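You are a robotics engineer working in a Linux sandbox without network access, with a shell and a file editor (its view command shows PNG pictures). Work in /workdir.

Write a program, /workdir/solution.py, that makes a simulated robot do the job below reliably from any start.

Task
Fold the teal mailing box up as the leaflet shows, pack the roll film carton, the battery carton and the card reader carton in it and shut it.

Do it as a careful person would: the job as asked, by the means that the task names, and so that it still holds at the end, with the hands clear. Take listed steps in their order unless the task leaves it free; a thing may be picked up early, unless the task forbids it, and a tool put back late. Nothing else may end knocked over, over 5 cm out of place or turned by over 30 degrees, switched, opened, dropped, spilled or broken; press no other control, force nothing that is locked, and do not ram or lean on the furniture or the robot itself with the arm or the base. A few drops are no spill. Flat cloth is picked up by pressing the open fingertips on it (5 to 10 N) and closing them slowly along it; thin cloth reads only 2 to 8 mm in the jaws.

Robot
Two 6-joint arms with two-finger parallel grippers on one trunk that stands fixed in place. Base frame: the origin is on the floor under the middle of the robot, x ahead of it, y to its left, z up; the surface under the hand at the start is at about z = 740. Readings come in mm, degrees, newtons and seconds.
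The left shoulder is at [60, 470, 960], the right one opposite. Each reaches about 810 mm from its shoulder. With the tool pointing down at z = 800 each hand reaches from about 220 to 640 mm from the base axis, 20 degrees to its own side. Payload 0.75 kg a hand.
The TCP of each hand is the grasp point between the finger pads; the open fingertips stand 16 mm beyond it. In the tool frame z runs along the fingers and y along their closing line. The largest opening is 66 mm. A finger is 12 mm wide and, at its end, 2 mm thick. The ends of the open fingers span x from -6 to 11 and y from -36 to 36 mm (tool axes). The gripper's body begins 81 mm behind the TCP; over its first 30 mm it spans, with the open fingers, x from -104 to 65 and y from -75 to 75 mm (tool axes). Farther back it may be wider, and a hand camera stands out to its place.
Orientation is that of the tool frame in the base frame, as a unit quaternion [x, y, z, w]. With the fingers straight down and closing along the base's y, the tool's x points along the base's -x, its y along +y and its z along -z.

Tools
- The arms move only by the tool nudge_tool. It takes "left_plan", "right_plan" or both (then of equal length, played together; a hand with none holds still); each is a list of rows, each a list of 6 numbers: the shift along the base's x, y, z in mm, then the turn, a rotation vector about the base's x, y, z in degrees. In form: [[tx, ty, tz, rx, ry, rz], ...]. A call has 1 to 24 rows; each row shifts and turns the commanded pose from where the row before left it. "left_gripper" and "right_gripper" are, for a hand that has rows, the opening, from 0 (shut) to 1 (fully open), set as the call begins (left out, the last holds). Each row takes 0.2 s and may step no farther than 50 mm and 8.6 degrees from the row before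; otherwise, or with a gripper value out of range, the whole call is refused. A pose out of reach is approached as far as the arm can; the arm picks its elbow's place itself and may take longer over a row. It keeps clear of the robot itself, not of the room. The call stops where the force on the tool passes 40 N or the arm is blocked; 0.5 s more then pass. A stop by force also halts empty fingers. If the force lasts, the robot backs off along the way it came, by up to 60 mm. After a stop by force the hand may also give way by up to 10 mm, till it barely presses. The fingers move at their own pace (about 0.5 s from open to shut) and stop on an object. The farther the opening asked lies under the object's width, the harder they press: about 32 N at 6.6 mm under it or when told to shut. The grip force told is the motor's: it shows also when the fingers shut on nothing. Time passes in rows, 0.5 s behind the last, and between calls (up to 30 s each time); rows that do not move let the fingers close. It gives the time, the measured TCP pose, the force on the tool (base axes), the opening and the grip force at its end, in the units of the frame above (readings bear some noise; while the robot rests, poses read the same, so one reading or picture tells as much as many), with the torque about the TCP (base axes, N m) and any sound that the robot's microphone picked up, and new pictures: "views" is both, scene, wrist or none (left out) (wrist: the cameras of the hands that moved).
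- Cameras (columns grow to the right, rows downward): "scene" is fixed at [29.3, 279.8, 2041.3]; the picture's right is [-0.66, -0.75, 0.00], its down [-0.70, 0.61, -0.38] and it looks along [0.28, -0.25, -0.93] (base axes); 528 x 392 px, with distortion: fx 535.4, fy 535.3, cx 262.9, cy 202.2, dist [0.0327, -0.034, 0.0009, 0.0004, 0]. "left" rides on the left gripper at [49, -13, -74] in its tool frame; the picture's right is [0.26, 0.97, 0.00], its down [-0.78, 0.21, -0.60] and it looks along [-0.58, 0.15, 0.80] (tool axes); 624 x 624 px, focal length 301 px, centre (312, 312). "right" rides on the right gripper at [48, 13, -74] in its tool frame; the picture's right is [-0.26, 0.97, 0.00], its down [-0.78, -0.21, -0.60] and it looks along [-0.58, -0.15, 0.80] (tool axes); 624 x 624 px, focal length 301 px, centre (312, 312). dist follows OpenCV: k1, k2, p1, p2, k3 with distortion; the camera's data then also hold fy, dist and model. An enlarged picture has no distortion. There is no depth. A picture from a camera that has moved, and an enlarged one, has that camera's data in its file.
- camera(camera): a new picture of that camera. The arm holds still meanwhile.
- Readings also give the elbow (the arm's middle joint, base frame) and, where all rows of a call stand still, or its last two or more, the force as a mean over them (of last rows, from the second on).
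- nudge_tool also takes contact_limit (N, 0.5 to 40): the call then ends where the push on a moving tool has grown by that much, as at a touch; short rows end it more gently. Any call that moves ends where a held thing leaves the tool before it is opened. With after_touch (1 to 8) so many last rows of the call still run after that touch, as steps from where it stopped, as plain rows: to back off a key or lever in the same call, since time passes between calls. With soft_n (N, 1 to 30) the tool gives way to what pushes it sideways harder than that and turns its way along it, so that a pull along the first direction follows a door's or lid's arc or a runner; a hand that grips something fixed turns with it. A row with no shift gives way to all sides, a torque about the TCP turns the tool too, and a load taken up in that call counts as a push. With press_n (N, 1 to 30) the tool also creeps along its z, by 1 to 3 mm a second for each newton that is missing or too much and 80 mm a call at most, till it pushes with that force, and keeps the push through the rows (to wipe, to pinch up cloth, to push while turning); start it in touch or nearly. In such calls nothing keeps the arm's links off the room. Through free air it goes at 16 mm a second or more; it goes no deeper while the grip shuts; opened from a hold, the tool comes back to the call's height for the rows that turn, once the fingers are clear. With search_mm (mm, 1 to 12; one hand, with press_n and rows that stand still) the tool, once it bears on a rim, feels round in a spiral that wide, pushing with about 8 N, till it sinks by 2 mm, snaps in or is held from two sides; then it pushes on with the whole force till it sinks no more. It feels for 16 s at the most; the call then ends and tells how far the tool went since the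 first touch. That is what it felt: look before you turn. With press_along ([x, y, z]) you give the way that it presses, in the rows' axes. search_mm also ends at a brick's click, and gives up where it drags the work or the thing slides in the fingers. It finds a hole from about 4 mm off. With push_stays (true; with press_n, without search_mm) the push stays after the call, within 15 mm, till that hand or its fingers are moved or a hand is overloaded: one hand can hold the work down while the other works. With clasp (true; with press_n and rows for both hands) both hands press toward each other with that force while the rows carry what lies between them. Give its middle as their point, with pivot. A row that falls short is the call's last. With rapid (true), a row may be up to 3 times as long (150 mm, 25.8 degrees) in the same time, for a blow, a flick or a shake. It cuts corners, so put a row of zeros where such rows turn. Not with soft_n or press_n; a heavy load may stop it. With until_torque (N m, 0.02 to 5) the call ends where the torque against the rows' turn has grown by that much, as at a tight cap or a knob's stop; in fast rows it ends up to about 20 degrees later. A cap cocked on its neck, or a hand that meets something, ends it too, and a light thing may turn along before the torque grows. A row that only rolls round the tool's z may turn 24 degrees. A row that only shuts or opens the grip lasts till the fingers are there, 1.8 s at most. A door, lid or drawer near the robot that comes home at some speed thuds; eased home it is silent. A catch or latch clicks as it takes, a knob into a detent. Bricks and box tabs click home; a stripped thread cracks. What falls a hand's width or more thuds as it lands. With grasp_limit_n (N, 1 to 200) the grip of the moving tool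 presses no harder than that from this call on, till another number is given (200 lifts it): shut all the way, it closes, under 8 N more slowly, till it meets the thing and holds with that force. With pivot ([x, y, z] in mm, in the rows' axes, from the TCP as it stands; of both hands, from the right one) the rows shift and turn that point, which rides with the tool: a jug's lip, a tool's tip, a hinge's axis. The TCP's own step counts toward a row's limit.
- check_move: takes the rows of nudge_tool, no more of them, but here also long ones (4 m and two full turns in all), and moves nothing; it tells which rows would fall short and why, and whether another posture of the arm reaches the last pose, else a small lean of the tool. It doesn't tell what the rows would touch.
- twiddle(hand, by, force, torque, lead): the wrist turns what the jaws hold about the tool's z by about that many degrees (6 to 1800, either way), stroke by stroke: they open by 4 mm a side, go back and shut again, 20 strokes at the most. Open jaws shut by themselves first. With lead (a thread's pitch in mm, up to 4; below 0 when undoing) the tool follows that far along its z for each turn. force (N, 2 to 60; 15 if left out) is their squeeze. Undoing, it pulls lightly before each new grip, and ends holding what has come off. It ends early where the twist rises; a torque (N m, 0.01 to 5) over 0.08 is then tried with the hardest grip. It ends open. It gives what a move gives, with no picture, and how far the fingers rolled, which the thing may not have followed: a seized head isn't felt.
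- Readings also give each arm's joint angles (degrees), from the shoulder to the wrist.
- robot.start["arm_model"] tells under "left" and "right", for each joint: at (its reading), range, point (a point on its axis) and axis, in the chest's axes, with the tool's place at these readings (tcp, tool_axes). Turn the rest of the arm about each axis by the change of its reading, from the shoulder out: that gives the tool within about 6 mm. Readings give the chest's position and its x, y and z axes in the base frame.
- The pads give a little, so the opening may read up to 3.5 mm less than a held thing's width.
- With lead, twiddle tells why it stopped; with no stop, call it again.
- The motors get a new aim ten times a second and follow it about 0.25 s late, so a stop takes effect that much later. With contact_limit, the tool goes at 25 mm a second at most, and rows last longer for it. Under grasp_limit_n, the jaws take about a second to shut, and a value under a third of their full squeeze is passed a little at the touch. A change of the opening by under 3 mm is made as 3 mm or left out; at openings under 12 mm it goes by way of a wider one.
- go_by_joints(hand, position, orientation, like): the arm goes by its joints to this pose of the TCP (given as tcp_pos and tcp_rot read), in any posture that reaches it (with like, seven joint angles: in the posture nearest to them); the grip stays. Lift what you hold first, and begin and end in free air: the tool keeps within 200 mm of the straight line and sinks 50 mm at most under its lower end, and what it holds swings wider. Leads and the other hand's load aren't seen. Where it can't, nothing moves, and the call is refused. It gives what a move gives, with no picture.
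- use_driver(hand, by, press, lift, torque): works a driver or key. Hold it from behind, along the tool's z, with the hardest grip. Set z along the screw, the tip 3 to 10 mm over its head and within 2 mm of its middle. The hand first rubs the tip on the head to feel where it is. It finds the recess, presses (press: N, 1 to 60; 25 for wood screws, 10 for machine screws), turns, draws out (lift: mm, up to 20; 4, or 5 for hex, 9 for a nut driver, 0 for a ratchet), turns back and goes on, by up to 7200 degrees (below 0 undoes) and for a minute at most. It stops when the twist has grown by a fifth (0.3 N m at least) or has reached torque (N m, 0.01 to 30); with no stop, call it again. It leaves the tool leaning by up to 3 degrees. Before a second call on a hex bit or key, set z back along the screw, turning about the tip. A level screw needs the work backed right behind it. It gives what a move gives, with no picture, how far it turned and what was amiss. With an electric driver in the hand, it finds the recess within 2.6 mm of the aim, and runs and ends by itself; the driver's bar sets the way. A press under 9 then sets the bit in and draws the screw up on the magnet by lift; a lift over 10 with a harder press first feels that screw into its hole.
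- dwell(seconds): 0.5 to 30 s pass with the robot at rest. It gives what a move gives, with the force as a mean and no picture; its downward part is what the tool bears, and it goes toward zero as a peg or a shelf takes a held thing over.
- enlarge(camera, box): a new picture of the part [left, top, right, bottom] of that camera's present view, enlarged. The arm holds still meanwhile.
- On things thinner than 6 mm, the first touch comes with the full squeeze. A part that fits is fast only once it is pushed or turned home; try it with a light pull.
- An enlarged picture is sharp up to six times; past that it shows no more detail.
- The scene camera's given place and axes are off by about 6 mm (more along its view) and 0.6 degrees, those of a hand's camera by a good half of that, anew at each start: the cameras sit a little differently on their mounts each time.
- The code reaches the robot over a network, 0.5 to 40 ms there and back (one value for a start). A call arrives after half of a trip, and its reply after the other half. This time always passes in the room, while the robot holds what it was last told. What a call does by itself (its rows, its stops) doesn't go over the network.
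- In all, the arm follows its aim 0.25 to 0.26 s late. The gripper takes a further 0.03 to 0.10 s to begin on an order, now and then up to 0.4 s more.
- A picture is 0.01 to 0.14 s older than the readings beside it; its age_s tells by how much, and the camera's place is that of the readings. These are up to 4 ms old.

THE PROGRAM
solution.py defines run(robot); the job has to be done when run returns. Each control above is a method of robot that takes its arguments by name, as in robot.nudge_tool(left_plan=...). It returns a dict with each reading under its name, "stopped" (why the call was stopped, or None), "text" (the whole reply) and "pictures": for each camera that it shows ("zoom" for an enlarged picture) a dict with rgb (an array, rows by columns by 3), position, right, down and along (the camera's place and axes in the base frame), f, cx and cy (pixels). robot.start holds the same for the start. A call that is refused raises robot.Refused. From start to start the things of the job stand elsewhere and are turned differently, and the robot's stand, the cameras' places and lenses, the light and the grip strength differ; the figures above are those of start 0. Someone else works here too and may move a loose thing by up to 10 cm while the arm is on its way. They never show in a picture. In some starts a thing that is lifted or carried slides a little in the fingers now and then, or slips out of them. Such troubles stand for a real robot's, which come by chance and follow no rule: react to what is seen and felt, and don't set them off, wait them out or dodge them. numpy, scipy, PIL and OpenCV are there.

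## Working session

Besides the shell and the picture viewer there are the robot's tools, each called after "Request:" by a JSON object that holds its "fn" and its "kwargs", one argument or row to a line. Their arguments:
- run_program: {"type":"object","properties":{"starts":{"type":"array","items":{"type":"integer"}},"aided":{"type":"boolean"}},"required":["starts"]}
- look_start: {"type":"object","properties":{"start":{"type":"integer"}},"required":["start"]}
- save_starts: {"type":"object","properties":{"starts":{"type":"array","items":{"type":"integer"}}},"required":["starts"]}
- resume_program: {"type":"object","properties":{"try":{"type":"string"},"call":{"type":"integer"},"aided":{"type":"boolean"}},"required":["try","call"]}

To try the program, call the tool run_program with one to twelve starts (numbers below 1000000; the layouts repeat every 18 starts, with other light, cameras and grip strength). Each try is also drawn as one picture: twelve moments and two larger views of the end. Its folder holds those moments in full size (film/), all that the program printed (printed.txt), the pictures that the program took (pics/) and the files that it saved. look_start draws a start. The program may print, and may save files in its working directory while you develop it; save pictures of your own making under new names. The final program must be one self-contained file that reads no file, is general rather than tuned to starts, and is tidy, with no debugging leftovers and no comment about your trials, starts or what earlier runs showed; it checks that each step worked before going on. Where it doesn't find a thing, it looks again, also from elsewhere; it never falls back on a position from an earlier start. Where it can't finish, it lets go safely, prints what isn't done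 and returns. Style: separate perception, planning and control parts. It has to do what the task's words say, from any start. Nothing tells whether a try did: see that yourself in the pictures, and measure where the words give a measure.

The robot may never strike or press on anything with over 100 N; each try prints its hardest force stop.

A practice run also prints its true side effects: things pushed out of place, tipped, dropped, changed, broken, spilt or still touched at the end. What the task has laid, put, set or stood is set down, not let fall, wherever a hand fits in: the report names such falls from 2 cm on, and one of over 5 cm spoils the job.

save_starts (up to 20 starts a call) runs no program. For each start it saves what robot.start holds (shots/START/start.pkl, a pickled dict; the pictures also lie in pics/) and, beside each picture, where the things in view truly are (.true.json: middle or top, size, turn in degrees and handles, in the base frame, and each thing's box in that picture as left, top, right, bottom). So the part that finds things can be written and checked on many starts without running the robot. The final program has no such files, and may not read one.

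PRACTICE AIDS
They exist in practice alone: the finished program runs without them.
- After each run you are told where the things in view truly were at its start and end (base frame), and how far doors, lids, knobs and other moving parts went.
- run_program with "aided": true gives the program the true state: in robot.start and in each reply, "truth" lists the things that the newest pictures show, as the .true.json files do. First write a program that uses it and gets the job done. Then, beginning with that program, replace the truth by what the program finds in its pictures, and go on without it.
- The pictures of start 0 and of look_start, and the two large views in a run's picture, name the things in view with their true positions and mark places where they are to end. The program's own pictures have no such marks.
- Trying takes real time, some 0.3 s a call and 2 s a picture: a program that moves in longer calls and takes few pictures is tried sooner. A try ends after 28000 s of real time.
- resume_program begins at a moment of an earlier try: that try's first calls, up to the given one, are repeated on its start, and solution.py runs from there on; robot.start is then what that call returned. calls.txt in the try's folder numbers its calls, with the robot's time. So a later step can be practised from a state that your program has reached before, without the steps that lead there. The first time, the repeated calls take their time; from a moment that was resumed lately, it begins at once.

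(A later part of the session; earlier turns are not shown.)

```bash
cd /workdir; cat dev/h_plan.py
```

```text
def facing(z, x):
    """Tool axes with the fingers along z and the tool's x as near to x as may be."""
    z = unit(z)
    y = unit(np.cross(z, x))
    return np.stack([np.cross(y, z), y, z], 1)


def leaning(heading, lean, roll=0.0):
    """Tool axes: fingers down but tipped by `lean` toward the compass direction `heading`, the camera on the
    side they come from, then rolled about the fingers."""
    return turn(EZ * heading) @ turn(EY * -lean) @ np.diag([-1.0, 1, -1]) @ turn(EZ * roll)


def placed(point, axes, tool_point=(3, 0, 16)):
    """The tool pose with these axes that puts a point of the tool (the tip of the shut fingers) at a place."""
    return pose(np.asarray(point, float) - axes @ tool_point, axes)


READY = vec(30, 10, 100, 0, 60, 0)


def posture(arm, tool):
    """Joint angles for a tool pose with the wrist bent the usual way; None if there are none."""
    q = arm.kin.solve(tool, READY)
    if q is not None and q[4] < 0:
        q = np.r_[q[:3], wrap(q[3] + 180), -q[4], wrap(q[5] + 180)]
    if q is not None:
        q[3:] = wrap(q[3:])
    return q if arm.kin.margin(q) > 4 else None


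def bearing(arm, point):
    return np.degrees(np.arctan2(*(np.asarray(point)[1::-1] - arm.kin.shoulder[1::-1])))


def parked(arm):
    point = vec(300, -480 * arm.kin.sign, 980)
    return posture(arm, placed(point, leaning(bearing(arm, point), 0)))


def finger_section(opening, back):
    """Points on the fingers' surface at this distance behind their end, in the tool's frame."""
    low, high = -2 - 0.38 * min(back, 71), 8.5 + 0.176 * back + max(0, min(back, 66) - 54) * 0.57
    faces = 0.1 * back, 1.5 + min(0.435 * back, 15.5 + 0.176 * back)
    return np.array([(x, side * (opening / 2 + y), 16 - back)
                     for y in faces for x in np.linspace(low, high, 3) for side in (-1, 1)])


@lru_cache
def finger_points(opening):
    return np.concatenate([finger_section(opening, back) for back in (0, 4, 9, 14, 20, 27, 35, 44, 54, 66, 78)])


def block(xs, ys, zs, spacing=20):
    axes = [np.linspace(a, b, int(abs(b - a) / spacing) + 2) for a, b in (xs, ys, zs)]
    return np.stack(np.meshgrid(*axes), -1).reshape(-1, 3)


BODY = np.concatenate([block((-22, 20), (-76, 76), (-74, -100)), block((-110, -40), (-26, 26), (-90, -140)),
                       block((20, 63), (-25, 25), (-71, -90)), block((-25, 25), (-30, 30), (-110, -220))])


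def hand_points(tool, opening):
    return apply(tool, np.concatenate([finger_points(opening), BODY]))


def survey_postures(arm, box):
    """Postures from which the hand's camera sees the flat blank from many sides, one after the other."""
    middle = apply(box, (0, 50, 0))
    middle[:2] = np.clip(middle[:2], (280, -50), (400, 200))
    heading = bearing(arm, middle)
    postures = []
    for swing, lean, roll, height in ((0, 5, 0, 140), (-60, 30, 10, 105), (-60, 35, 80, 100), (0, 40, 130, 100),
                                      (60, 35, 50, 95), (50, 30, -50, 115), (0, 45, -120, 95), (0, 20, -70, 95)):
        axes = leaning(heading + swing, lean, roll + swing)
        sight = axes @ nominal_mount(arm.hand)[:3, 2]
        tip = middle + height * EZ - np.r_[unit(sight[:2]) * min(90, -height * np.hypot(*sight[:2]) / sight[2]), 0]
        for back in range(0, 200, 10):
            tool = placed(tip - back * vec(cosd(heading), sind(heading), 0), axes)
            tool[0, 3] -= max(0.0, hand_points(tool, 66)[:, 0].max() - 470)
            q = posture(arm, tool)
            if q is not None and 35 < q[2] < 150 and abs(q[3]) < 95 and 18 < q[4] < 115:
                postures.append(q)
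                break
    return postures


def crease_frame(angles, name):
    """A frame on a crease, in the box's frame: x along the crease's axis, y the way the panel points at an
    angle of zero, z the way it folds."""
    parent, point, axis, _ = PANELS[name]
    return panel_poses(angles)[parent] @ pose(point, np.stack([axis, np.cross(EZ, axis), EZ], 1))


def on_arc(frame, angle, radius, along=0.0, lift=0.0):
    """The point at this radius on a panel folded by this angle, `lift` off its middle plane toward its inside."""
    return apply(frame, (along, radius * cosd(angle) - lift * sind(angle), radius * sind(angle) + lift * cosd(angle)))


def lowest_tip(axes, opening=0.0, side=1):
    """The point of a finger's end that touches a level surface first."""
    slope = axes[2, 0]
    return vec(3.25 if abs(slope) < 0.03 else -2 if slope > 0 else 8.5, side * opening / 2, 16)


class Room:
    """What a hand has to keep clear of."""

    PLATE = vec(178, 0, 845)
    FAR, FAR_SLOPE = 490.0, 0.5
    RIGHT, RIGHT_HEIGHT = -60.0, 42.0

    def __init__(self, box, angles):
        self.table = box[2, 3]
        self.cards = {name: (inverse(box @ m), np.r_[PANELS[name][3].min(0), 0], np.r_[PANELS[name][3].max(0), CARD])
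                      for name, m in panel_poses(angles).items()}
        self.lying = {name for name, m in panel_poses(angles).items() if m[2, 2] > 0.99}

    def to_card(self, points, but=()):
        nearest = np.inf
        for name, (back, low, high) in self.cards.items():
            if name not in but:
                p = apply(back, points)
                nearest = min(nearest, np.linalg.norm(np.maximum(np.maximum(low - p, p - high), 0), axis=1).min())
        return nearest

    def clearance(self, tools, opening, working=True, but=()):
        """The least distance (mm) of a hand at these poses. Working fingers may touch the table and the card."""
        fingers, body = (np.concatenate([apply(tool, part) for tool in tools]) for part in (finger_points(opening), BODY))
        x, y, z = np.concatenate([fingers, body]).T
        free = body if working else np.concatenate([fingers, body])
        height = z - self.table
        return min(np.maximum(x - self.PLATE[0], z - self.PLATE[2]).min(),
                   np.maximum(self.FAR + self.FAR_SLOPE * height - x, self.RIGHT - y).min(),
                   np.maximum(y - self.RIGHT, height - self.RIGHT_HEIGHT).min() if not working else np.inf,
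                   free[:, 2].min() - self.table, self.to_card(free, but) - 4)


def slack(arm, tools):
    """How many degrees the arm keeps from its joints' ends, from a stretched elbow and from a straight wrist."""
    q, least = posture(arm, tools[0]), np.inf
    for tool in tools:
        q = None if q is None else arm.kin.solve(tool, q)
        if q is None:
            return -99.0
        least = min(least, arm.kin.margin(q) - 3, q[2] - 27, q[4] - 10, 110 - abs(q[3]))
    return least


def strained_slack(arm, mark, opening):
    """A push is made by aiming beyond the mark. That aim, too, has to be in reach and clear of the robot."""
    q = posture(arm, mark.tool)
    if q is None:
        return -99.0
    q = q + arm.strain_of(q, mark.push)
    x, _, z = hand_points(arm.kin.forward(q), opening).T
    return min(3 * (arm.kin.margin(q) - 2), np.maximum(x - Room.PLATE[0], z - Room.PLATE[2]).min())


def swept(tools, opening):
    return cKDTree(np.concatenate([hand_points(tool, opening) for tool in tools]))


def gap(first, second):
    """The least distance between the spaces that two hands sweep."""
    small, large = sorted((first, second), key=lambda tree: tree.n)
    return min(large.query(small.data, distance_upper_bound=40)[0].min(), 40.0)


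class Stroke:
    """A way for one hand to do something: an opening (mm) and named runs of marks in the box's frame.
    `cost` tells how much less it is liked than others. `touches` names the standing panels that the fingers
    may come near, `moves` the panels that will have left their place, and `shared` the runs for which the other
    hand's work is planned, if not all."""

    def __init__(self, opening, cost=0.0, touches=PANELS, moves=(), shared=(), **runs):
        self.opening, self.cost, self.runs = opening, cost, runs
        self.touches, self.moves, self.shared = touches, moves, shared

    def marks(self, box, *names):
        return [mark.seen_from(box) for name in names or self.runs for mark in self.runs[name]]

    def seen_from(self, frame):
        return Stroke(self.opening, self.cost, self.touches, self.moves, self.shared,
                      **{name: self.marks(frame, name) for name in self.runs})

    def tools(self, box, *names):
        kept = []
        for mark in self.marks(box, *names):
            if all(np.abs(mark.tool - tool).max() > 10 or np.abs(mark.tool - tool)[:3, :3].max() > 0.15 for tool in kept):
                kept.append(mark.tool)
        return kept


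ENOUGH = 16.0


def rated(arm, strokes, box, room):
    """Those of the strokes that can be done, each with the least of its margins and the space it sweeps."""
    found = []
    for stroke in strokes:
        tools = stroke.tools(box)
        margin = min(slack(arm, tools), ENOUGH)
        if margin > 0:
            margin = min(margin, strained_slack(arm, max(stroke.marks(box), key=lambda mark: mark.push @ mark.push),
                                                stroke.opening))
        if margin > 0:
            descent = np.concatenate([apply(tools[0], finger_points(stroke.opening)) + z * EZ for z in range(0, 41, 8)])
            margin = min(margin, room.clearance(tools, stroke.opening, but=stroke.moves), 3 * (room.to_card(descent) - 3))
        if margin > 0 and stroke.touches is not PANELS:
            fingers = np.concatenate([apply(tool, finger_points(stroke.opening)) for tool in tools])
            margin = min(margin, 2 * (room.to_card(fingers, room.lying.union(stroke.touches)) - 4))
        if margin > 0:
            found.append((margin, stroke, swept(stroke.tools(box, *stroke.shared), stroke.opening)))
    return found


def best_pair(first, second):
    """Of two hands' rated strokes, the two that go together best, and their worth."""
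    def worth(a, b, apart=np.inf):
        margin = min(a[0], b[0], apart - 12)
        return margin - a[1].cost - b[1].cost if margin > 0 else -np.inf

    best = -np.inf, None, None
    for a, b in sorted(product(first, second), key=lambda pair: -worth(*pair)):
        if worth(a, b) <= best[0]:
            break
        best = max(best, (worth(a, b, gap(a[2], b[2])), a[1], b[1]), key=lambda choice: choice[0])
    return best


def best_team(work, *helps):
    """The rated stroke of one hand that goes best with each of several jobs of the other hand.
    Gives its worth, the stroke and the other hand's strokes."""
    best = -np.inf,
    for choice in sorted(work, key=lambda choice: choice[1].cost - choice[0]):
        if choice[0] - choice[1].cost <= best[0]:
            break
        pairs = [best_pair([choice], job) for job in helps]
        worth = min((pair[0] for pair in pairs), default=choice[0] - choice[1].cost)
        best = max(best, (worth, choice[1], *(pair[2] for pair in pairs)), key=lambda team: team[0])
    return best


def route(arm, goal, opening, room, other):
    """A clear path in free air from where the arm is aimed to a tool pose, which it comes down on."""
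    end = posture(arm, goal)
    if end is None:
        raise Trouble(f"the {arm.hand} hand can't reach {goal[:3, 3].round()}")
    width, best = max(opening, round(arm.opening)), (-np.inf, None)
    for back, height in product((0, 50, 110, 200), (50, 100, 150, 220, 290)):
        over = []
        for tool in (arm.aimed_tool, goal):
            rise = pose((0, 0, max(room.table + height - apply(tool, (3, 0, 16))[2], 0))) @ tool
            over.append([rise, pose(back * unit(vec(0, -arm.kin.sign, 0))) @ rise])
        try:
            up = arm.line([Mark(tool) for tool in over[0]], (arm.aim, NO_PUSH))
            down = arm.line([Mark(tool) for tool in over[1]], (end, NO_PUSH))[::-1]
        except Trouble:
            continue
        across = arm.swing(down[0][0], up[-1][0])
        tools = [arm.kin.forward(q) for q in np.linspace(up[-1][0], down[0][0], 2 * len(across) + 1)]
        margin = min(room.clearance(tools, width, working=False) - 4, min(q[4] for q, _ in up + down) - 6, 12)
        if other:
            margin = min(margin, gap(swept(tools, width), swept([other.tool], round(other.opening))) - 8)
        if margin > best[0]:
            best = margin, up + across + down[1:] + [(end, NO_PUSH)]
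        if margin >= 12:
            break
    if best[0] < -2:
        raise Trouble(f"the {arm.hand} hand finds no clear way")
    return [step for step, before in zip(best[1], [None] + best[1])
            if before is None or np.abs(step[0] - before[0]).max() > 1e-3]


def holds(arm, box, spots, force, height=CARD):
    """Strokes that press the shut fingers on the card at one of these spots."""
    for rank, spot in enumerate(spots):
        for axes, lean in natural_axes(arm, box, (*spot, 0), (0, 10, 20, 28, 36, 44, 52), swings=(0, 25, 50)):
            over, on = (placed((*spot, z), axes, lowest_tip(axes)) for z in (height + 12, height))
            yield Stroke(0, 1.5 * rank + lean / 20, (), press=[Mark(over), Mark(on, speed=40), Mark(on, -force * EZ)])


def drags(arm, stages, angles, force=9):
    """Strokes, in the base frame, that press a fingertip on the card and slide it through these poses."""
    box = stages[0]
    own = -arm.kin.sign * np.sign(box[1, 1])
    spots = [(0, 100), (0, 160), (0, 45)] if own > 0 else [(0, -45), (0, -100)]
    for stroke in holds(arm, box, spots, force):
        last = stroke.runs["press"][-1]
        way = [(stage @ last.tool)[:3, 3] for stage in stages]
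        pull = 0.8 * force * unit(way[-1] - way[0] + 1e-6)
        yield Stroke(0, stroke.cost, (), press=stroke.marks(box),
                     slide=[Mark(stage @ last.tool, last.push + pull) for stage in stages])


def tows(arm, stages):
    """Strokes, in the base frame, that pinch the double front wall and slide the box through these poses."""
    for along, lean, tilt, flip in product((0, -30, 30), (0, 14, -14, 28, -28), (0, 6), (1, -1)):
        axes = turn(EX * tilt) @ turn(EY * lean) @ facing(-EZ, flip * EX)
        over, on = (placed((along, -68, z), axes) for z in (75, 38))
        yield Stroke(36, abs(along) / 30 + abs(lean) / 14 + tilt / 3 + 5 * (arm.kin.sign * stages[0][1, 1] < 0),
                     grip=[Mark(stages[0] @ over), Mark(stages[0] @ on)] + [Mark(stages[0] @ on, opening=0)] * 5,
                     slide=[Mark(stage @ on, speed=100) for stage in stages],
                     ease=[Mark(stages[-1] @ on, opening=36)] * 2 + [Mark(stages[-1] @ over, opening=36)])


def normal_at(frame, angle):
    return frame[:3, :3] @ (0, -sind(angle), cosd(angle))


def radial_at(frame, angle):
    return frame[:3, :3] @ (0, cosd(angle), sind(angle))


class Scoop:
    """Open jaws across a crease, with the inner face of the outer finger behind the panel's free edge."""

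    def __init__(self, frame, length, along, lean, side, opening, tilt=11):
        self.frame, self.length, self.along, self.opening = frame, length, along, opening
        self.axes = frame[:3, :3] @ turn(EX * -tilt) @ turn(EY * lean) @ np.diag([-side, side, -1.0])
< truncated lines 322-361 >
...2, deepest + 1, 11)],
                     ease=[Mark(scoop.at(a, grip)) for a in np.arange(deepest - 18, 35, -18)])


def levers(angles, name, length, places, deepest, press=28):
    """Strokes that fold a panel with one finger holding down the panel it hangs on. The jaws pinch between that
    fingertip and the free edge and rock over, which lifts the edge; then the outer finger takes it all the way."""
    frame = crease_frame(angles, name)
    for scoop, cost in scoop_choices(frame, length, places, 64):
        side = np.sign(scoop.axes[:, 1] @ frame[:3, 1])

        def rocked(rock, span, height=0.0, force=0.0, back=61 - length, **more):
            axes = turn(frame[:3, 0] * (rock + 11)) @ scoop.axes
            pivot = apply(frame, (scoop.along, -back, CARD / 2 + height))
            return Mark(placed(pivot, axes, lowest_tip(axes, span, -side)), -force * EZ, **more)

        def lifted(angle):
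            return rocked(angle, length + 2, 0, press, back=3, speed=30)

        yield Stroke(64, cost,
                     press=[rocked(-2, 64, 15), rocked(-2, 64, speed=40), rocked(-2, 64, 0, press)],
                     pinch=[rocked(-2, 61, 0, press, opening=0)] * 3 + [rocked(-1, 54, 0, press, back=9, opening=0)] * 2,
                     lift=[lifted(a) for a in (3, 10, 18, 27, 36, 44)],
                     back=[rocked(36, 64, 4, back=8, opening=64)] * 2 + [Mark(scoop.at(25, length + 14), opening=64)],
                     fold=[Mark(scoop.behind(15, beyond=9), speed=80), Mark(scoop.behind(16), speed=60)]
                     + [Mark(scoop.behind(a), 5 * normal_at(frame, a) - 3 * radial_at(frame, a), 80)
                        for a in np.linspace(24, deepest, deepest // 13)]
                     + [Mark(scoop.behind(deepest), -18 * EZ)] * 2 * (deepest > 160),
                     ease=[Mark(scoop.behind(a)) for a in np.arange(deepest - 18, 0.59 * deepest - 35, -18)])


def on_inner_wall(front, top, inner, radius, along=0.0):
    """A point on the outer face of the inner wall with the three creases at these angles, the way into
    that face, and the way along it toward its end."""
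    m = panel_poses(dict(front=front, top=top, inner=inner))["inner"]
    return apply(m, (along, PANELS["inner"][1][1] - radius, 0)), m[:3, 2], -m[:3, 1]


def inner_scoops(angles):
    """Strokes that buckle the inner wall up by its end and begin the crease between it and the front wall."""
    for scoop, cost in scoop_choices(crease_frame(angles, "front"), 111.7, (0, -15, 15)):
        def at(front, top, inner):
            point, into, outward = on_inner_wall(front, top, inner, 52.1, -scoop.along)
            return Mark(placed(point, scoop.axes, scoop.tip), 4 * into - 8 * outward, 80)

        yield Stroke(scoop.opening, cost, **scoop.runs(), fold=[at(5, 38, 17), at(0, 60, 17), at(0, 80, 17), at(0, 105, 17)],
                     ease=[Mark(placed((-scoop.along, y, z), scoop.axes, scoop.tip)) for y, z in ((-135, 58), (-178, 62))])


def inner_creasings(angles):
    """Strokes that crease the inner wall alone. The flank of the shut fingers bears on its raised end and swings
    it up while pushing hard toward the front wall, which keeps the strip between the two flat."""
    hinge = vec(0, PANELS["top"][1][1], CARD / 2)
    resting = on_inner_wall(angles["front"], angles["top"], angles["inner"], 52.1)[0]
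    for lean, flip, last_tilt in product((0, 12, -12, 24, -24), (1, -1), (15, 8, 0)):
        def at(end, force=NO_PUSH, tilt=0.0):
            axes = turn(EX * -tilt) @ turn(EY * lean) @ facing(-EZ, flip * EX)
            return Mark(touching(axes, end, EY, 14), force, 50)

        def bearing_on(top, inner, force):
            end, into, _ = on_inner_wall(0, top, inner, 52.1)
            return at(end, force * unit(hinge - end) + min(6, top / 3) * into, last_tilt * inner / 90)

        start = np.maximum(resting, (0, -np.inf, 19))
        yield Stroke(0, abs(lean) / 24 + (15 - last_tilt) / 4,
                     press=[at(start - 12 * EY), at(start), at(start, 8 * unit(hinge - start)), bearing_on(12, 8, 16)],
                     fold=[bearing_on(15, inner, force) for inner, force in
                           ((12, 25), (22, 25), (35, 22), (48, 18), (60, 15), (72, 13), (84, 12))],
                     ease=[at(on_inner_wall(0, 15, 84, 52.1)[0], tilt=last_tilt), at(on_inner_wall(0, 5, 30, 62)[0] + 12 * EZ)])


def rolls(angles, along):
    """Strokes in which one finger stands the front wall up and tips the inner wall over the ears (`tip`), and later
    rolls it down while the other finger comes down outside the front wall, till the two pinch the walls together."""
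    edge = on_inner_wall(angles["front"], angles["top"], angles["inner"], 55)[0]
    side = np.sign(along)
    for lean, tilt in product((0, 12, -12, 24, -24), (15, 24)):
        def at(y, z, push=(0, 0), opening=64):
            axes = turn(EX * (4 + (tilt - 4) * opening / 64)) @ turn(EY * lean * opening / 64) @ np.diag([-side, side, -1.0])
            return Mark(placed((along, y, z), axes, lowest_tip(axes, max(opening, 9), side)), (0, *push), 70, opening)

        first = np.degrees(np.arctan2(edge[2] - 10, -71.5 - edge[1]))
        arc = [at(-71.5 - radius * cosd(a), 1.5 + radius * sind(a), (4 * sind(a), 4 * cosd(a)))
               for a, radius in zip(np.linspace(first + 10, 119, 7), (88, 84, 82, 81, 80, 79, 78))]
        yield Stroke(64, abs(lean) / 12 + (tilt > 20), shared=["tip"],
                     tip=[at(edge[1] - 12, max(edge[2] - 10, 64 * sind(tilt) + 8)), *arc, at(-32, 65, (0, -5))],
                     roll=[at(-25, 57, (1, -6)), at(-24, 44, (0, -7)), at(-29, 31, (-2, -6), 54), at(-36, 22, (-2, -4), 42),
                           at(-47, 20, opening=29)],
                     pinch=[at(-63, 20, opening=0)] * 3,
                     ease=[at(-48, 20, opening=40), at(-42, 45, opening=50), at(-40, 80, opening=50)])


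def strip_presses(force=10):
    """Strokes that press on the strip on top of the double front wall, the fingers' ends across it."""
    for along, lean, yaw, flip in product((-66, 66, -55, 55), (10, 20, 30, 40), (0, 25, -25), (1, -1)):
        axes = turn(EZ * yaw) @ turn(EY * lean * np.sign(along)) @ facing(-EZ, flip * EY)
        over, on = (placed((along, -68, z), axes) for z in (74, 60))
        yield Stroke(0, lean / 20 + abs(yaw) / 25 + (abs(along) > 60),
                     press=[Mark(over), Mark(on, speed=40), Mark(on, -force * EZ)])


def touching(axes, point, normal, depth):
    """The tool pose in which the shut fingers, `depth` mm behind their end, push on a point along a normal."""
    section = finger_section(0, depth)
    middle = section.mean(0)
    return placed(point - normal * ((section - middle) @ axes.T @ normal).max(), axes, middle)


def natural_axes(arm, box, point, leans, rolls=(90, -90, 0, 180), swings=(0, 25)):
    """Tool axes, in the box's frame, that suit an arm at a point of the box, each with its lean."""
    for swing, lean, roll in product(swings, leans, rolls):
        if lean or not swing:
            yield box[:3, :3].T @ leaning(bearing(arm, apply(box, point)) + swing * arm.kin.sign, lean, roll), lean


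def ear_pushes(arm, box, angles, name):
    """Strokes that swing an ear round its crease, far enough to stay, and let it come back. They push low and
    far out on the ear, since a push elsewhere tips the side wall instead. A back ear is pressed flat on the side
    wall: it has to stay square, or the back wall would jam under it."""
    frame = crease_frame(angles, name)
    upward = np.sign(PANELS[name][3][0, 0] * PANELS[name][2][0])
    first, deepest, squeeze = (angles[name], 145, 0) if name[3] == "F" else (angles[name], 174, 11)
    for axes, lean in natural_axes(arm, box, on_arc(frame, 0, 0, 110 * upward), (10, 20, 30, 40), range(0, 360, 45),
                                   (-50, -25, 0, 25, 50, 75)):
        def at(angle, lift=-CARD / 2, force=0.0):
            normal = unit(normal_at(frame, angle) * (1, 1, 0))
            point = on_arc(frame, angle, np.interp(angle, (30, 90), (55, 44)), 109 * upward)
            return Mark(touching(axes, point + lift * normal, normal, 6), force * normal, 80)

        def at_upper_edge(angle):
            upper = apply(inverse(frame @ pose(rotation=turn(EX * angle))) @ at(angle).tool, finger_section(0, 34))
            return upper[:, 1].min(), upper[:, 2].max()

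        lever, overhang = at_upper_edge(first)
        if (lever > 38 or first > 45) and overhang < 30:
            yield Stroke(0, max(52 - lever, 0) / 2 * (first < 45) + max(overhang - 15, 0) / 2
                         + max(at_upper_edge(deepest)[1], 0) * squeeze / 20, moves=[name],
                         fold=[at(first, -max(overhang, 0) - 13)] + [at(a) for a in np.linspace(first, deepest, 11)]
                         + [at(deepest, force=squeeze)] * 2 * (squeeze > 0),
                         ease=[at(a) for a in np.arange(deepest - 25, 0.59 * deepest - 50, -22)])


def side_pushes(arm, box, angles, name, deepest=102, places=(0,)):
    """Strokes that push a side wall upright by its upper edge and let it come back."""
    frame = crease_frame(angles, name)
    inward = -frame[:3, 1]
    for rank, place in enumerate(places):
        for axes, lean in natural_axes(arm, box, on_arc(frame, 90, 53), (0, 10, 20, 30, 40), range(0, 360, 45), (0, 25, 50)):
            def at(angle, lift=-CARD / 2):
                return Mark(touching(axes, on_arc(frame, angle, 53) + lift * inward + place * EY, inward, 22), speed=80)

            overhang = max(0.0, -axes[:, 2] @ inward)
            yield Stroke(0, 2 * rank + lean / 10 + 30 * overhang,
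                         fold=[at(angles[name], -14), at(angles[name]), at(80), at(deepest)], ease=[at(60)])


def ear_presses(angles, name):
    """Strokes that pinch an ear and press it down on the base, which stands its side wall upright."""
    side = PANELS[name][0]
    x, y = np.sign(PANELS[name][3][0])

    def spot(angle):
        return apply(panel_poses({**angles, side: angle})[name], (x * 120, y * 116, CARD / 2))

    across = unit(panel_poses({**angles, side: 85})[name][:3, 2] * (1, 1, 0))
    across *= np.sign(across[1])
    for lean, tilt, flip in product((0, 14, -14, 28, -28), (0, 10), (1, -1)):
        along = np.cross(across, EZ)
        axes = turn(along * -tilt) @ turn(across * lean) @ np.stack([-flip * along, flip * across, -EZ], 1)
        start = spot(angles[side])
        yield Stroke(26, abs(lean) / 14 + tilt / 5,
                     grip=[Mark(placed(start + 28 * EZ, axes)), Mark(placed(start, axes), speed=80)]
                     + [Mark(placed(start, axes), opening=0)] * 3,
                     press=[Mark(placed(spot(a), axes), -force * EZ, 60) for a, force in ((82, 6), (93, 11), (93, 11))],
                     ease=[Mark(placed(spot(86), axes), speed=60), Mark(placed(spot(86), axes), opening=26)])


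COVER = ("back", "lid", "flap", "wingL", "wingR")
LID_CREASE, FLAP_CREASE = PANELS["lid"][1][1], PANELS["flap"][1][1]


def lid_lifts(angles):
    """Strokes that take the flap by its faces and raise the back wall and the lid with it."""
    for lean, flip, highest in product((0, 15, -15, 30, -30), (1, -1), (80, 70)):
        def at(back, flap, radius=22, **more):
            m = panel_poses(dict(back=back, flap=flap))["flap"]
            axes = m[:3, :3] @ turn(EZ * lean) @ facing(-EY, flip * EX)
            return Mark(placed(apply(m, (0, FLAP_CREASE + radius, CARD / 2)), axes), speed=120, **more)

        back, flap = angles["back"] + 0.7 * angles["lid"], angles["flap"] + 0.3 * angles["lid"]
        rests = 0.59 * (highest - 16)
        yield Stroke(36, abs(lean) / 15 + (80 - highest) / 3, moves=COVER,
                     grip=[at(back, flap, 65), at(back, flap)] + [at(back, flap, opening=0)] * 3,
                     lift=[at(a, np.interp(a, (0, 45, 80), (flap, 55, 42))) for a in np.linspace(back, highest, 8)[1:]]
                     + [at(a, 50) for a in np.linspace(highest, rests, 4)[1:]],
                     ease=[at(rests, 50, opening=36)] * 2 + [at(rests, 50, 65, opening=36)])


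SHUT_FINGERS = np.concatenate([finger_section(0, back) for back in range(0, 50, 2)])


def against(m, axes, y, end):
    """The tool pose in which the shut fingers touch the outer face of a panel (pose m) that ends at `end`,
    their tip at `y`."""
    tool = placed(apply(m, (0, y, 0)), axes)
    points = apply(inverse(m) @ tool, SHUT_FINGERS)
    return pose(-points[points[:, 1] <= end, 2].max() * m[:3, 2]) @ tool


def lid_pushes(angles):
    """Strokes that push the lid over from behind till the wings are inside the side walls, and then slide down
    it toward its crease, from where they can back the box up."""
    for lean, swing, roll in product((30, 38), (0, 20, -20), (0, 90, 180, -90)):
        def at(back, lid, radius, force=0.0, clear=0.0):
            m = panel_poses(dict(back=back, lid=lid))["lid"]
            tool = against(m, leaning(swing - 90, lean, roll), LID_CREASE + radius, FLAP_CREASE + 1)
            return Mark(pose(-clear * EY) @ tool, force * m[:3, 2], 120)

        back, lid = angles["back"], angles["lid"]
        yield Stroke(0, abs(swing) / 20 + (roll != 0), moves=COVER,
                     lift=[at(back, lid, 108, clear=-45), at(back, lid, 108)]
                     + [at(a, lid, 108, 2) for a in np.linspace(back, 91, 6)[1:]],
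                     fold=[at(91, a, 105, 3) for a in np.linspace(lid, 54, 7)[1:]],
                     slide=[at(91, 54, radius, 330 / radius) for radius in (85, 65, 50, 40)],
                     tuck=[at(90, a, 40, 8) for a in np.linspace(54, 76, 5)[1:]])


def flap_pushes(angles, force=20):
    """Strokes that first hold the box by its front wall, and then push the flap in behind that wall."""
    for lean, swing, roll in product((35, 45), (0, 20, -20), (0, 90, 180, -90)):
        axes = leaning(swing + 90, lean, roll)

        def at(lid, flap, radius=28, clear=0.0):
            m = panel_poses(dict(back=90, lid=lid, flap=flap))["flap"]
            push = np.interp(flap, (angles["flap"], 105), (0, 300 / radius))
            return Mark(pose(-clear * m[:3, 2]) @ against(m, axes, FLAP_CREASE + radius, np.inf), push * m[:3, 2], 60)

        over, on = (placed((0, -68, z), axes, lowest_tip(axes)) for z in (72, 57.5))
        yield Stroke(0, abs(swing) / 20 + (roll != 0), moves=COVER,
                     press=[Mark(over), Mark(on, speed=40), Mark(on, force * vec(0, 0.3, -1))],
                     hop=[Mark(on), Mark(pose((0, -45, 30)) @ on), Mark(pose((0, -45, 85)) @ on),
                          at(54, angles["flap"], clear=14)],
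                     fold=[at(54, angles["flap"]), at(55, 70), at(57, 85), at(59, 97), at(61, 105)],
                     tuck=[at(a, 105, radius) for a, radius in ((65, 28), (69, 28), (73, 26), (76, 22))],
                     ease=[Mark(at(76, 105, 22).tool), Mark(pose((0, -25, 15)) @ at(76, 105, 22).tool)])
```

```bash
cd /workdir; sed -n 318,365p dev/h_plan.py; cat dev/j_work.py
```

```text
    def __init__(self, frame, length, along, lean, side, opening, tilt=11):
        self.frame, self.length, self.along, self.opening = frame, length, along, opening
        self.axes = frame[:3, :3] @ turn(EX * -tilt) @ turn(EY * lean) @ np.diag([-side, side, -1.0])
        self.tip = lowest_tip(self.axes, opening, side)

    def at(self, angle, radius, lift=-CARD / 2):
        return placed(on_arc(self.frame, angle, radius, self.along, lift), self.axes, self.tip)

    def bearing_on(self, angle, squeeze):
        """On the edge of the panel at this angle, pushing toward the crease and against the crease's spring."""
        return Mark(self.at(angle, self.length), 220 / self.length * normal_at(self.frame, angle)
                    - squeeze * radial_at(self.frame, angle))

    def behind(self, angle, depth=9.0, beyond=0.0):
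        """Reaching this far down behind the panel's edge."""
        slant = min(angle + 17, 90)
        return self.at(angle, self.length + beyond - depth * sind(slant), -CARD / 2 - depth * cosd(slant))

    def runs(self):
        """`scoop` lifts the edge by friction. If it slides off, it leaves a gap that the finger gets into the
        next time; `back` leads there."""
        inward = -self.frame[:3, 1]
        beside, against = self.at(0, self.length + 5, -2.5), self.at(0, self.length, -2.5)
        top = 22 + 750 / self.length
        return dict(scoop=[Mark(self.at(0, self.length + 7, 12)), Mark(beside, speed=50)] + [Mark(beside, -12 * EZ)] * 2
                    + [Mark(against, -14 * EZ + force * inward) for force in (8, 18, 18)]
                    + [Mark(against, -3 * EZ + 13 * inward)]
                    + [self.bearing_on(top * s, 12 - 2 * s) for s in (0.1, 0.25, 0.42, 0.6, 0.8, 1)],
                    back=[Mark(self.at(top, self.length + 18), speed=100)])


def scoop_choices(frame, length, places, opening=56):
    for (rank, along), lean, side in product(enumerate(places), (0, 12, -12, 25, -25), (1, -1)):
        yield Scoop(frame, length, along, lean, side, opening), 1.5 * rank + (abs(lean) < 5)


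def scoops(angles, name, length, places, deepest, opening=56):
    """Strokes that fold a panel up from the table, press its crease and let it come back."""
    for scoop, cost in scoop_choices(crease_frame(angles, name), length, places, opening):
        grip = length - 10
        yield Stroke(scoop.opening, cost, **scoop.runs(),
                     fold=[scoop.bearing_on(a, 7) for a in (48, 60)]
                     + [Mark(scoop.at(a, grip)) for a in np.arange(72, deepest + 1, 11)],
                     ease=[Mark(scoop.at(a, grip)) for a in np.arange(deepest - 18, 35, -18)])


def levers(angles, name, length, places, deepest, press=28):
class Work(Job):
    def room(self):
        return Room(self.box, self.angles)

    def other(self, hand):
        return HANDS[1 - HANDS.index(hand)]

    def reach(self, hand, stroke, *runs):
        """Brings a hand through free air to where a stroke begins."""
        self.travel(hand, stroke.marks(self.box, *runs)[0].tool, stroke.opening)

    def travel(self, hand, tool, opening):
        arm = self.arms[hand]
        if arm.adrift:
            self.rig.jump(hand, arm.aim)
        self.rig.play({hand: route(arm, tool, opening, self.room(), self.arms[self.other(hand)])}, {hand: opening})

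    def perform(self, hand, stroke, *runs, **options):
        for opening, marks in groupby(stroke.marks(self.box, *runs), lambda mark: mark.opening):
            self.rig.play({hand: self.arms[hand].line(marks)}, None if opening is None else {hand: opening}, **options)

    def rise(self, *hands, by=70):
        paths = {}
        for hand in hands:
            arm = self.arms[hand]
            here = arm.aimed_tool.copy()
            here[:2, 3] = arm.tool[:2, 3]
            paths[hand] = arm.line([Mark(here), Mark(pose(by * EZ) @ here)])
        self.rig.play(paths)

    def park(self, hand):
        arm = self.arms[hand]
        self.travel(hand, arm.kin.forward(parked(arm)), 0)

    def withdraw(self):
        """Takes both hands away to their own sides."""
        paths = {}
        for hand, arm in self.arms.items():
            if arm.adrift:
                self.rig.jump(hand, arm.aim)
            if np.abs(arm.aim - parked(arm)).max() > 3:
                paths[hand] = route(arm, arm.kin.forward(parked(arm)), 0, self.room(), None)
        if paths:
            self.rig.play(paths)

    def drag(self, goal):
        """Slides the card over the table under the fingertips of both hands."""
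        for _ in range(3):
            shift = inverse(self.box) @ goal
            if np.linalg.norm(shift[:2, 3]) < 6 and abs(yaw_of(shift)) < 3:
                return
            steps = int((np.linalg.norm(shift[:2, 3]) + 2.5 * abs(yaw_of(shift))) / 15) + 1
            stages = [blend(self.box, goal, s) for s in np.linspace(0, 1, steps + 1)]
            choices = {hand: rated(arm, drags(arm, stages, self.angles), np.eye(4), self.room())
                       for hand, arm in self.arms.items()}
            worth, *strokes = best_pair(*choices.values())
            if worth == -np.inf:
                raise Trouble("the hands can't slide the card")
            strokes = dict(zip(HANDS, strokes))
            for hand, stroke in strokes.items():
                stroke = stroke.seen_from(inverse(self.box))
                self.reach(hand, stroke)
                self.perform(hand, stroke, "press")
            paths = {hand: self.arms[hand].line(stroke.marks(np.eye(4), "slide")) for hand, stroke in strokes.items()}
            self.rig.play(paths, rest=1)
            for _ in range(3):
                lags = {hand: (arm.aimed_tool - arm.tool)[:3, 3] * (1, 1, 0) for hand, arm in self.arms.items()}
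                log('lags',lags)
                if max(map(np.linalg.norm, lags.values())) < 3:
                    break
                self.rig.play({hand: [(arm.aim, arm.push + 0.7 * lags[hand])] for hand, arm in self.arms.items()}, rest=1)
            self.box = goal
            self.rise(*HANDS)
            self.look(slack=(10, 4), reaches=(40, 20, 10, 5, 4))

    def tow(self, goal):
        """Slides the box over the table by its front wall."""
        stages = [blend(self.box, goal, s) for s in np.linspace(0, 1, 6)]
        hand, stroke = self.team(lambda arm: (stroke.seen_from(inverse(self.box)) for stroke in tows(arm, stages)))
        self.reach(hand, stroke)
        self.perform(hand, stroke, "grip", grasp_limit_n=14)
        tip(self,hand,tag='grip')
        self.perform(hand, stroke, "slide", rest=1)
        tip(self,hand,tag='slid')
        self.perform(hand, stroke, "ease", grasp_limit_n=200)
        self.box = goal
        self.withdraw()
        self.look(slack=(10, 4), reaches=(40, 20, 10, 5, 4))

    def team(self, work, *helps):
        """The working hand, its stroke, and the other hand's stroke for each of its jobs. Each argument gives
        the strokes that an arm has to choose from."""
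        best, room = (-np.inf,), self.room()
        for hand, arm in self.arms.items():
            helper = self.arms[self.other(hand)]
            choices = rated(arm, work(arm), self.box, room)
            if choices:
                worth, *strokes = best_team(choices, *(rated(helper, job(helper), self.box, room) for job in helps))
                best = max(best, (worth, hand, *strokes), key=lambda choice: choice[0])
        if best[0] == -np.inf:
            raise Trouble("no way for the hands to share the work")
        log('team', best[1], round(best[0], 1))
        return best[1:]

    def beside(self, hand, strokes, busy=Stroke(0), *runs):
        """The best of these strokes for one hand while the other stays where it is or goes on with its stroke."""
        other = self.arms[self.other(hand)]
        tools = [other.tool] + [mark.tool for mark in busy.marks(self.box, *runs)]
        staying = ENOUGH, Stroke(0), swept(tools, round(other.opening))
        stroke = best_pair([staying], rated(self.arms[hand], strokes, self.box, self.room()))[2]
        if stroke is None:
            raise Trouble(f"no room for the {hand} hand")
        return stroke

    def lean_on(self, hand, force, rest=2, **options):
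        """The hand stays where it is aimed and pushes with this force, given in the box's frame."""
        arm = self.arms[hand]
        self.rig.play({hand: arm.line([Mark(arm.aimed_tool, self.box[:3, :3] @ force)])}, rest=rest, **options)

    def holding(self, spots, force=26):
        return lambda arm: holds(arm, self.box, spots, force)

    def hold(self, hand, stroke):
        self.reach(hand, stroke)
        self.perform(hand, stroke)
        tip(self, hand, tag='hold')

    def get_under(self, hand, stroke):
        arm = self.arms[hand]
        self.reach(hand, stroke)
        free = arm.opening
        for attempt in range(4):
            self.perform(hand, stroke, "scoop", rest=1)
            tip(self, hand, tag='scoop')
            if attempt and arm.opening > free + 0.6:
                return
            self.perform(hand, stroke, "back")
        raise Trouble("the finger doesn't get under the card")

    def fold_side(self, name):
        spots = [(0, -45), (0, 45), (40 if name == "sideL" else -40, -45)]
        hand, stroke, holding = self.team(lambda arm: scoops(self.angles, name, 53.3, (0, -25, 25, -45, 45), 150), self.holding(spots))
        self.hold(self.other(hand), holding)
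        self.get_under(hand, stroke)
        self.perform(hand, stroke, "fold", rest=1)
        tip(self, hand, tag='fold')
        self.perform(hand, stroke, "ease")
        self.angles[name] = 68
        self.rise(*HANDS)
        self.look(**{name: 15})

    def push_over(self, name, pushes, spots, rests_at):
        hand, stroke, holding = self.team(lambda arm: pushes(arm, self.box, self.angles, name), self.holding(spots, 20))
        self.hold(self.other(hand), holding)
        self.reach(hand, stroke)
        tip(self, hand, tag='start')
        self.perform(hand, stroke, "fold", rest=1)
        tip(self, hand, tag='fold')
        self.perform(hand, stroke, "ease")
        self.angles[name] = rests_at
        self.rise(*HANDS)
        log(tstr())

    def fold_ear(self, name):
        end = -1 if name[3] == "F" else 1
        spots = [(0, -end * 45), (0, -end * 100), (0, end * 100), (0, end * 150)]
        if self.angles["front"] > 45:
            spots = [(x, y) for y in (0, -20) for x in (0, -35, 35)]
        self.push_over(name, ear_pushes, spots, 72 if end < 0 else 90)

    def stand_side(self, name):
        self.push_over(name, side_pushes, [(0, 100), (0, -100), (0, 160), (0, -150)], 68)

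    def lift_inner(self):
        hand, stroke, holding = self.team(lambda arm: inner_scoops(self.angles), self.holding([(0, 20), (0, 40), (-30, 45), (30, 45)]))
        self.hold(self.other(hand), holding)
        self.reach(hand, stroke)
        self.perform(hand, stroke, "scoop")
        tip(self, hand, tag='scoop')
        stepwise(self, hand, stroke, "fold")
        self.perform(hand, stroke, "ease")
        self.angles.update(top=45, inner=5)
        self.rise(*HANDS)
        log(tstr())

    def roll_front(self):
        spots = [(0, 30), (-15, 40), (0, 50)]
        hand, stroke, holding, *presses = self.team(
            lambda arm: rolls(self.angles, 32 * np.sign(self.box[0, 0])), self.holding(spots),
            *(lambda arm, name=name: ear_presses(self.angles, name) for name in ("earBL", "earBR")))
        helper = self.other(hand)
        self.hold(helper, holding)
        self.reach(hand, stroke)
        self.perform(hand, stroke, "tip"); tip(self,hand,tag='tipped')
        self.angles.update(front=88, top=25, inner=65, earFL=110, earFR=110)
        self.rise(helper, by=30)
        for press, side in zip(presses, "LR"):
            self.reach(helper, press)
            self.perform(helper, press, "grip", "press")
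            tip(self, helper, tag='press')
            self.perform(helper, press, "ease")
            self.angles.update({"side" + side: 88, "earF" + side: 90})
            self.rise(helper, by=30)
        self.hold(helper, self.beside(helper, self.holding(spots + [(0, 100)])(self.arms[helper]), stroke, "roll", "pinch"))
        stepwise(self, hand, stroke, "roll")
        self.perform(hand, stroke, "pinch"); tip(self,hand,tag='pinched')
        self.angles.update(front=90, top=50, inner=115)
        self.rise(helper, by=30)
        self.hand,self.stroke=hand,stroke; checkpoint(self,'pinched')
        self.seat(hand, stroke)

    def seat(self, hand, stroke):
        helper = self.other(hand)
        press = self.beside(helper, strip_presses())
        self.lean_on(hand, -4 * EZ, rest=4, openings={hand: 0}, grasp_limit_n=14); tip(self,hand,tag='limited')
        self.hold(helper, press)
        for force in (17, 24, 31):
            self.lean_on(helper, -force * EZ); tip(self,helper,tag='press'); log(self.arms[hand].opening)
        for force, squeeze in ((8, 10), (16, 10), (25, 10), (15, 7)):
            self.lean_on(hand, -force * EZ, rest=3, openings={hand: 0}, grasp_limit_n=squeeze); tip(self,hand,tag='seat')
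        self.lean_on(hand, NO_PUSH, openings={hand: 20}, grasp_limit_n=200)
        self.rise(helper, by=30)
        self.perform(hand, stroke, "ease")
        self.angles.update(top=90, inner=90)
        self.rise(*HANDS)

    def lever(self, name, length, places, deepest):
        hand, stroke, holding = self.team(lambda arm: levers(self.angles, name, length, places, deepest),
                                          self.holding([(0, 40), (0, 20), (0, 0)]))
        self.hold(self.other(hand), holding)
        self.reach(hand, stroke)
        self.perform(hand, stroke, "press")
        self.perform(hand, stroke, "pinch", grasp_limit_n=15); tip(self,hand,tag='pinch')
        self.perform(hand, stroke, "lift"); tip(self,hand,tag='lift')
        self.perform(hand, stroke, "back", grasp_limit_n=200)
        self.perform(hand, stroke, "fold", rest=1); tip(self,hand,tag='fold')
        self.perform(hand, stroke, "ease"); tip(self,hand,tag='ease')
        self.angles[name] = 0.59 * (deepest - 16)
        self.rise(*HANDS, by=30)
        self.withdraw()

    def fold_wing(self, name):
        self.lever(name, 45, np.sign(PANELS[name][2][1]) * vec(207, 195), 172)

    def fold_flap(self):
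        self.lever("flap", 44.5, (0, -30, 30), 108)

    def raise_lid(self):
        hand, stroke, holding = self.team(lambda arm: lid_lifts(self.angles), self.holding([(0, 20), (0, 0)], 15))
        self.hold(self.other(hand), holding)
        self.reach(hand, stroke)
        self.perform(hand, stroke, "grip"); tip(self,hand,tag='grip')
        stepwise(self, hand, stroke, "lift")
        self.perform(hand, stroke, "ease"); tip(self,hand,tag='ease')
        self.angles.update(back=35)
        self.rise(*HANDS, by=30)
        self.withdraw()

    def together(self, run, **strokes):
        paths = {hand: self.arms[hand].line(stroke.marks(self.box, run)) for hand, stroke in strokes.items()}
        count = max(map(len, paths.values()))
        self.rig.play({hand: [path[(i + 1) * len(path) // count - 1 if (i + 1) * len(path) >= count else 0]
                              for i in range(count)] for hand, path in paths.items()}, rest=1)

    def close_lid(self):
        hand, stroke, flap = self.team(lambda arm: lid_pushes(self.angles), lambda arm: flap_pushes(self.angles))
        helper = self.other(hand)
        self.reach(helper, flap)
        self.perform(helper, flap, "press"); tip(self,helper,tag='hold')
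        self.reach(hand, stroke)
        for run in ("lift", "fold", "slide"):
            stepwise(self, hand, stroke, run)
        self.rig.call('camera',camera='scene')
        self.perform(helper, flap, "hop"); tip(self,helper,tag='hop')
        stepwise(self, helper, flap, "fold")
        self.rig.call('camera',camera=helper)
        self.together("tuck", **{hand: stroke, helper: flap}); tip(self,hand,tag='tuck'); tip(self,helper,tag='tuck')
        self.perform(helper, flap, "ease"); tip(self,helper,tag='ease')
        self.angles.update(back=90, lid=76, flap=100, earBL=90, earBR=90)
        self.rise(*HANDS, by=40)
```

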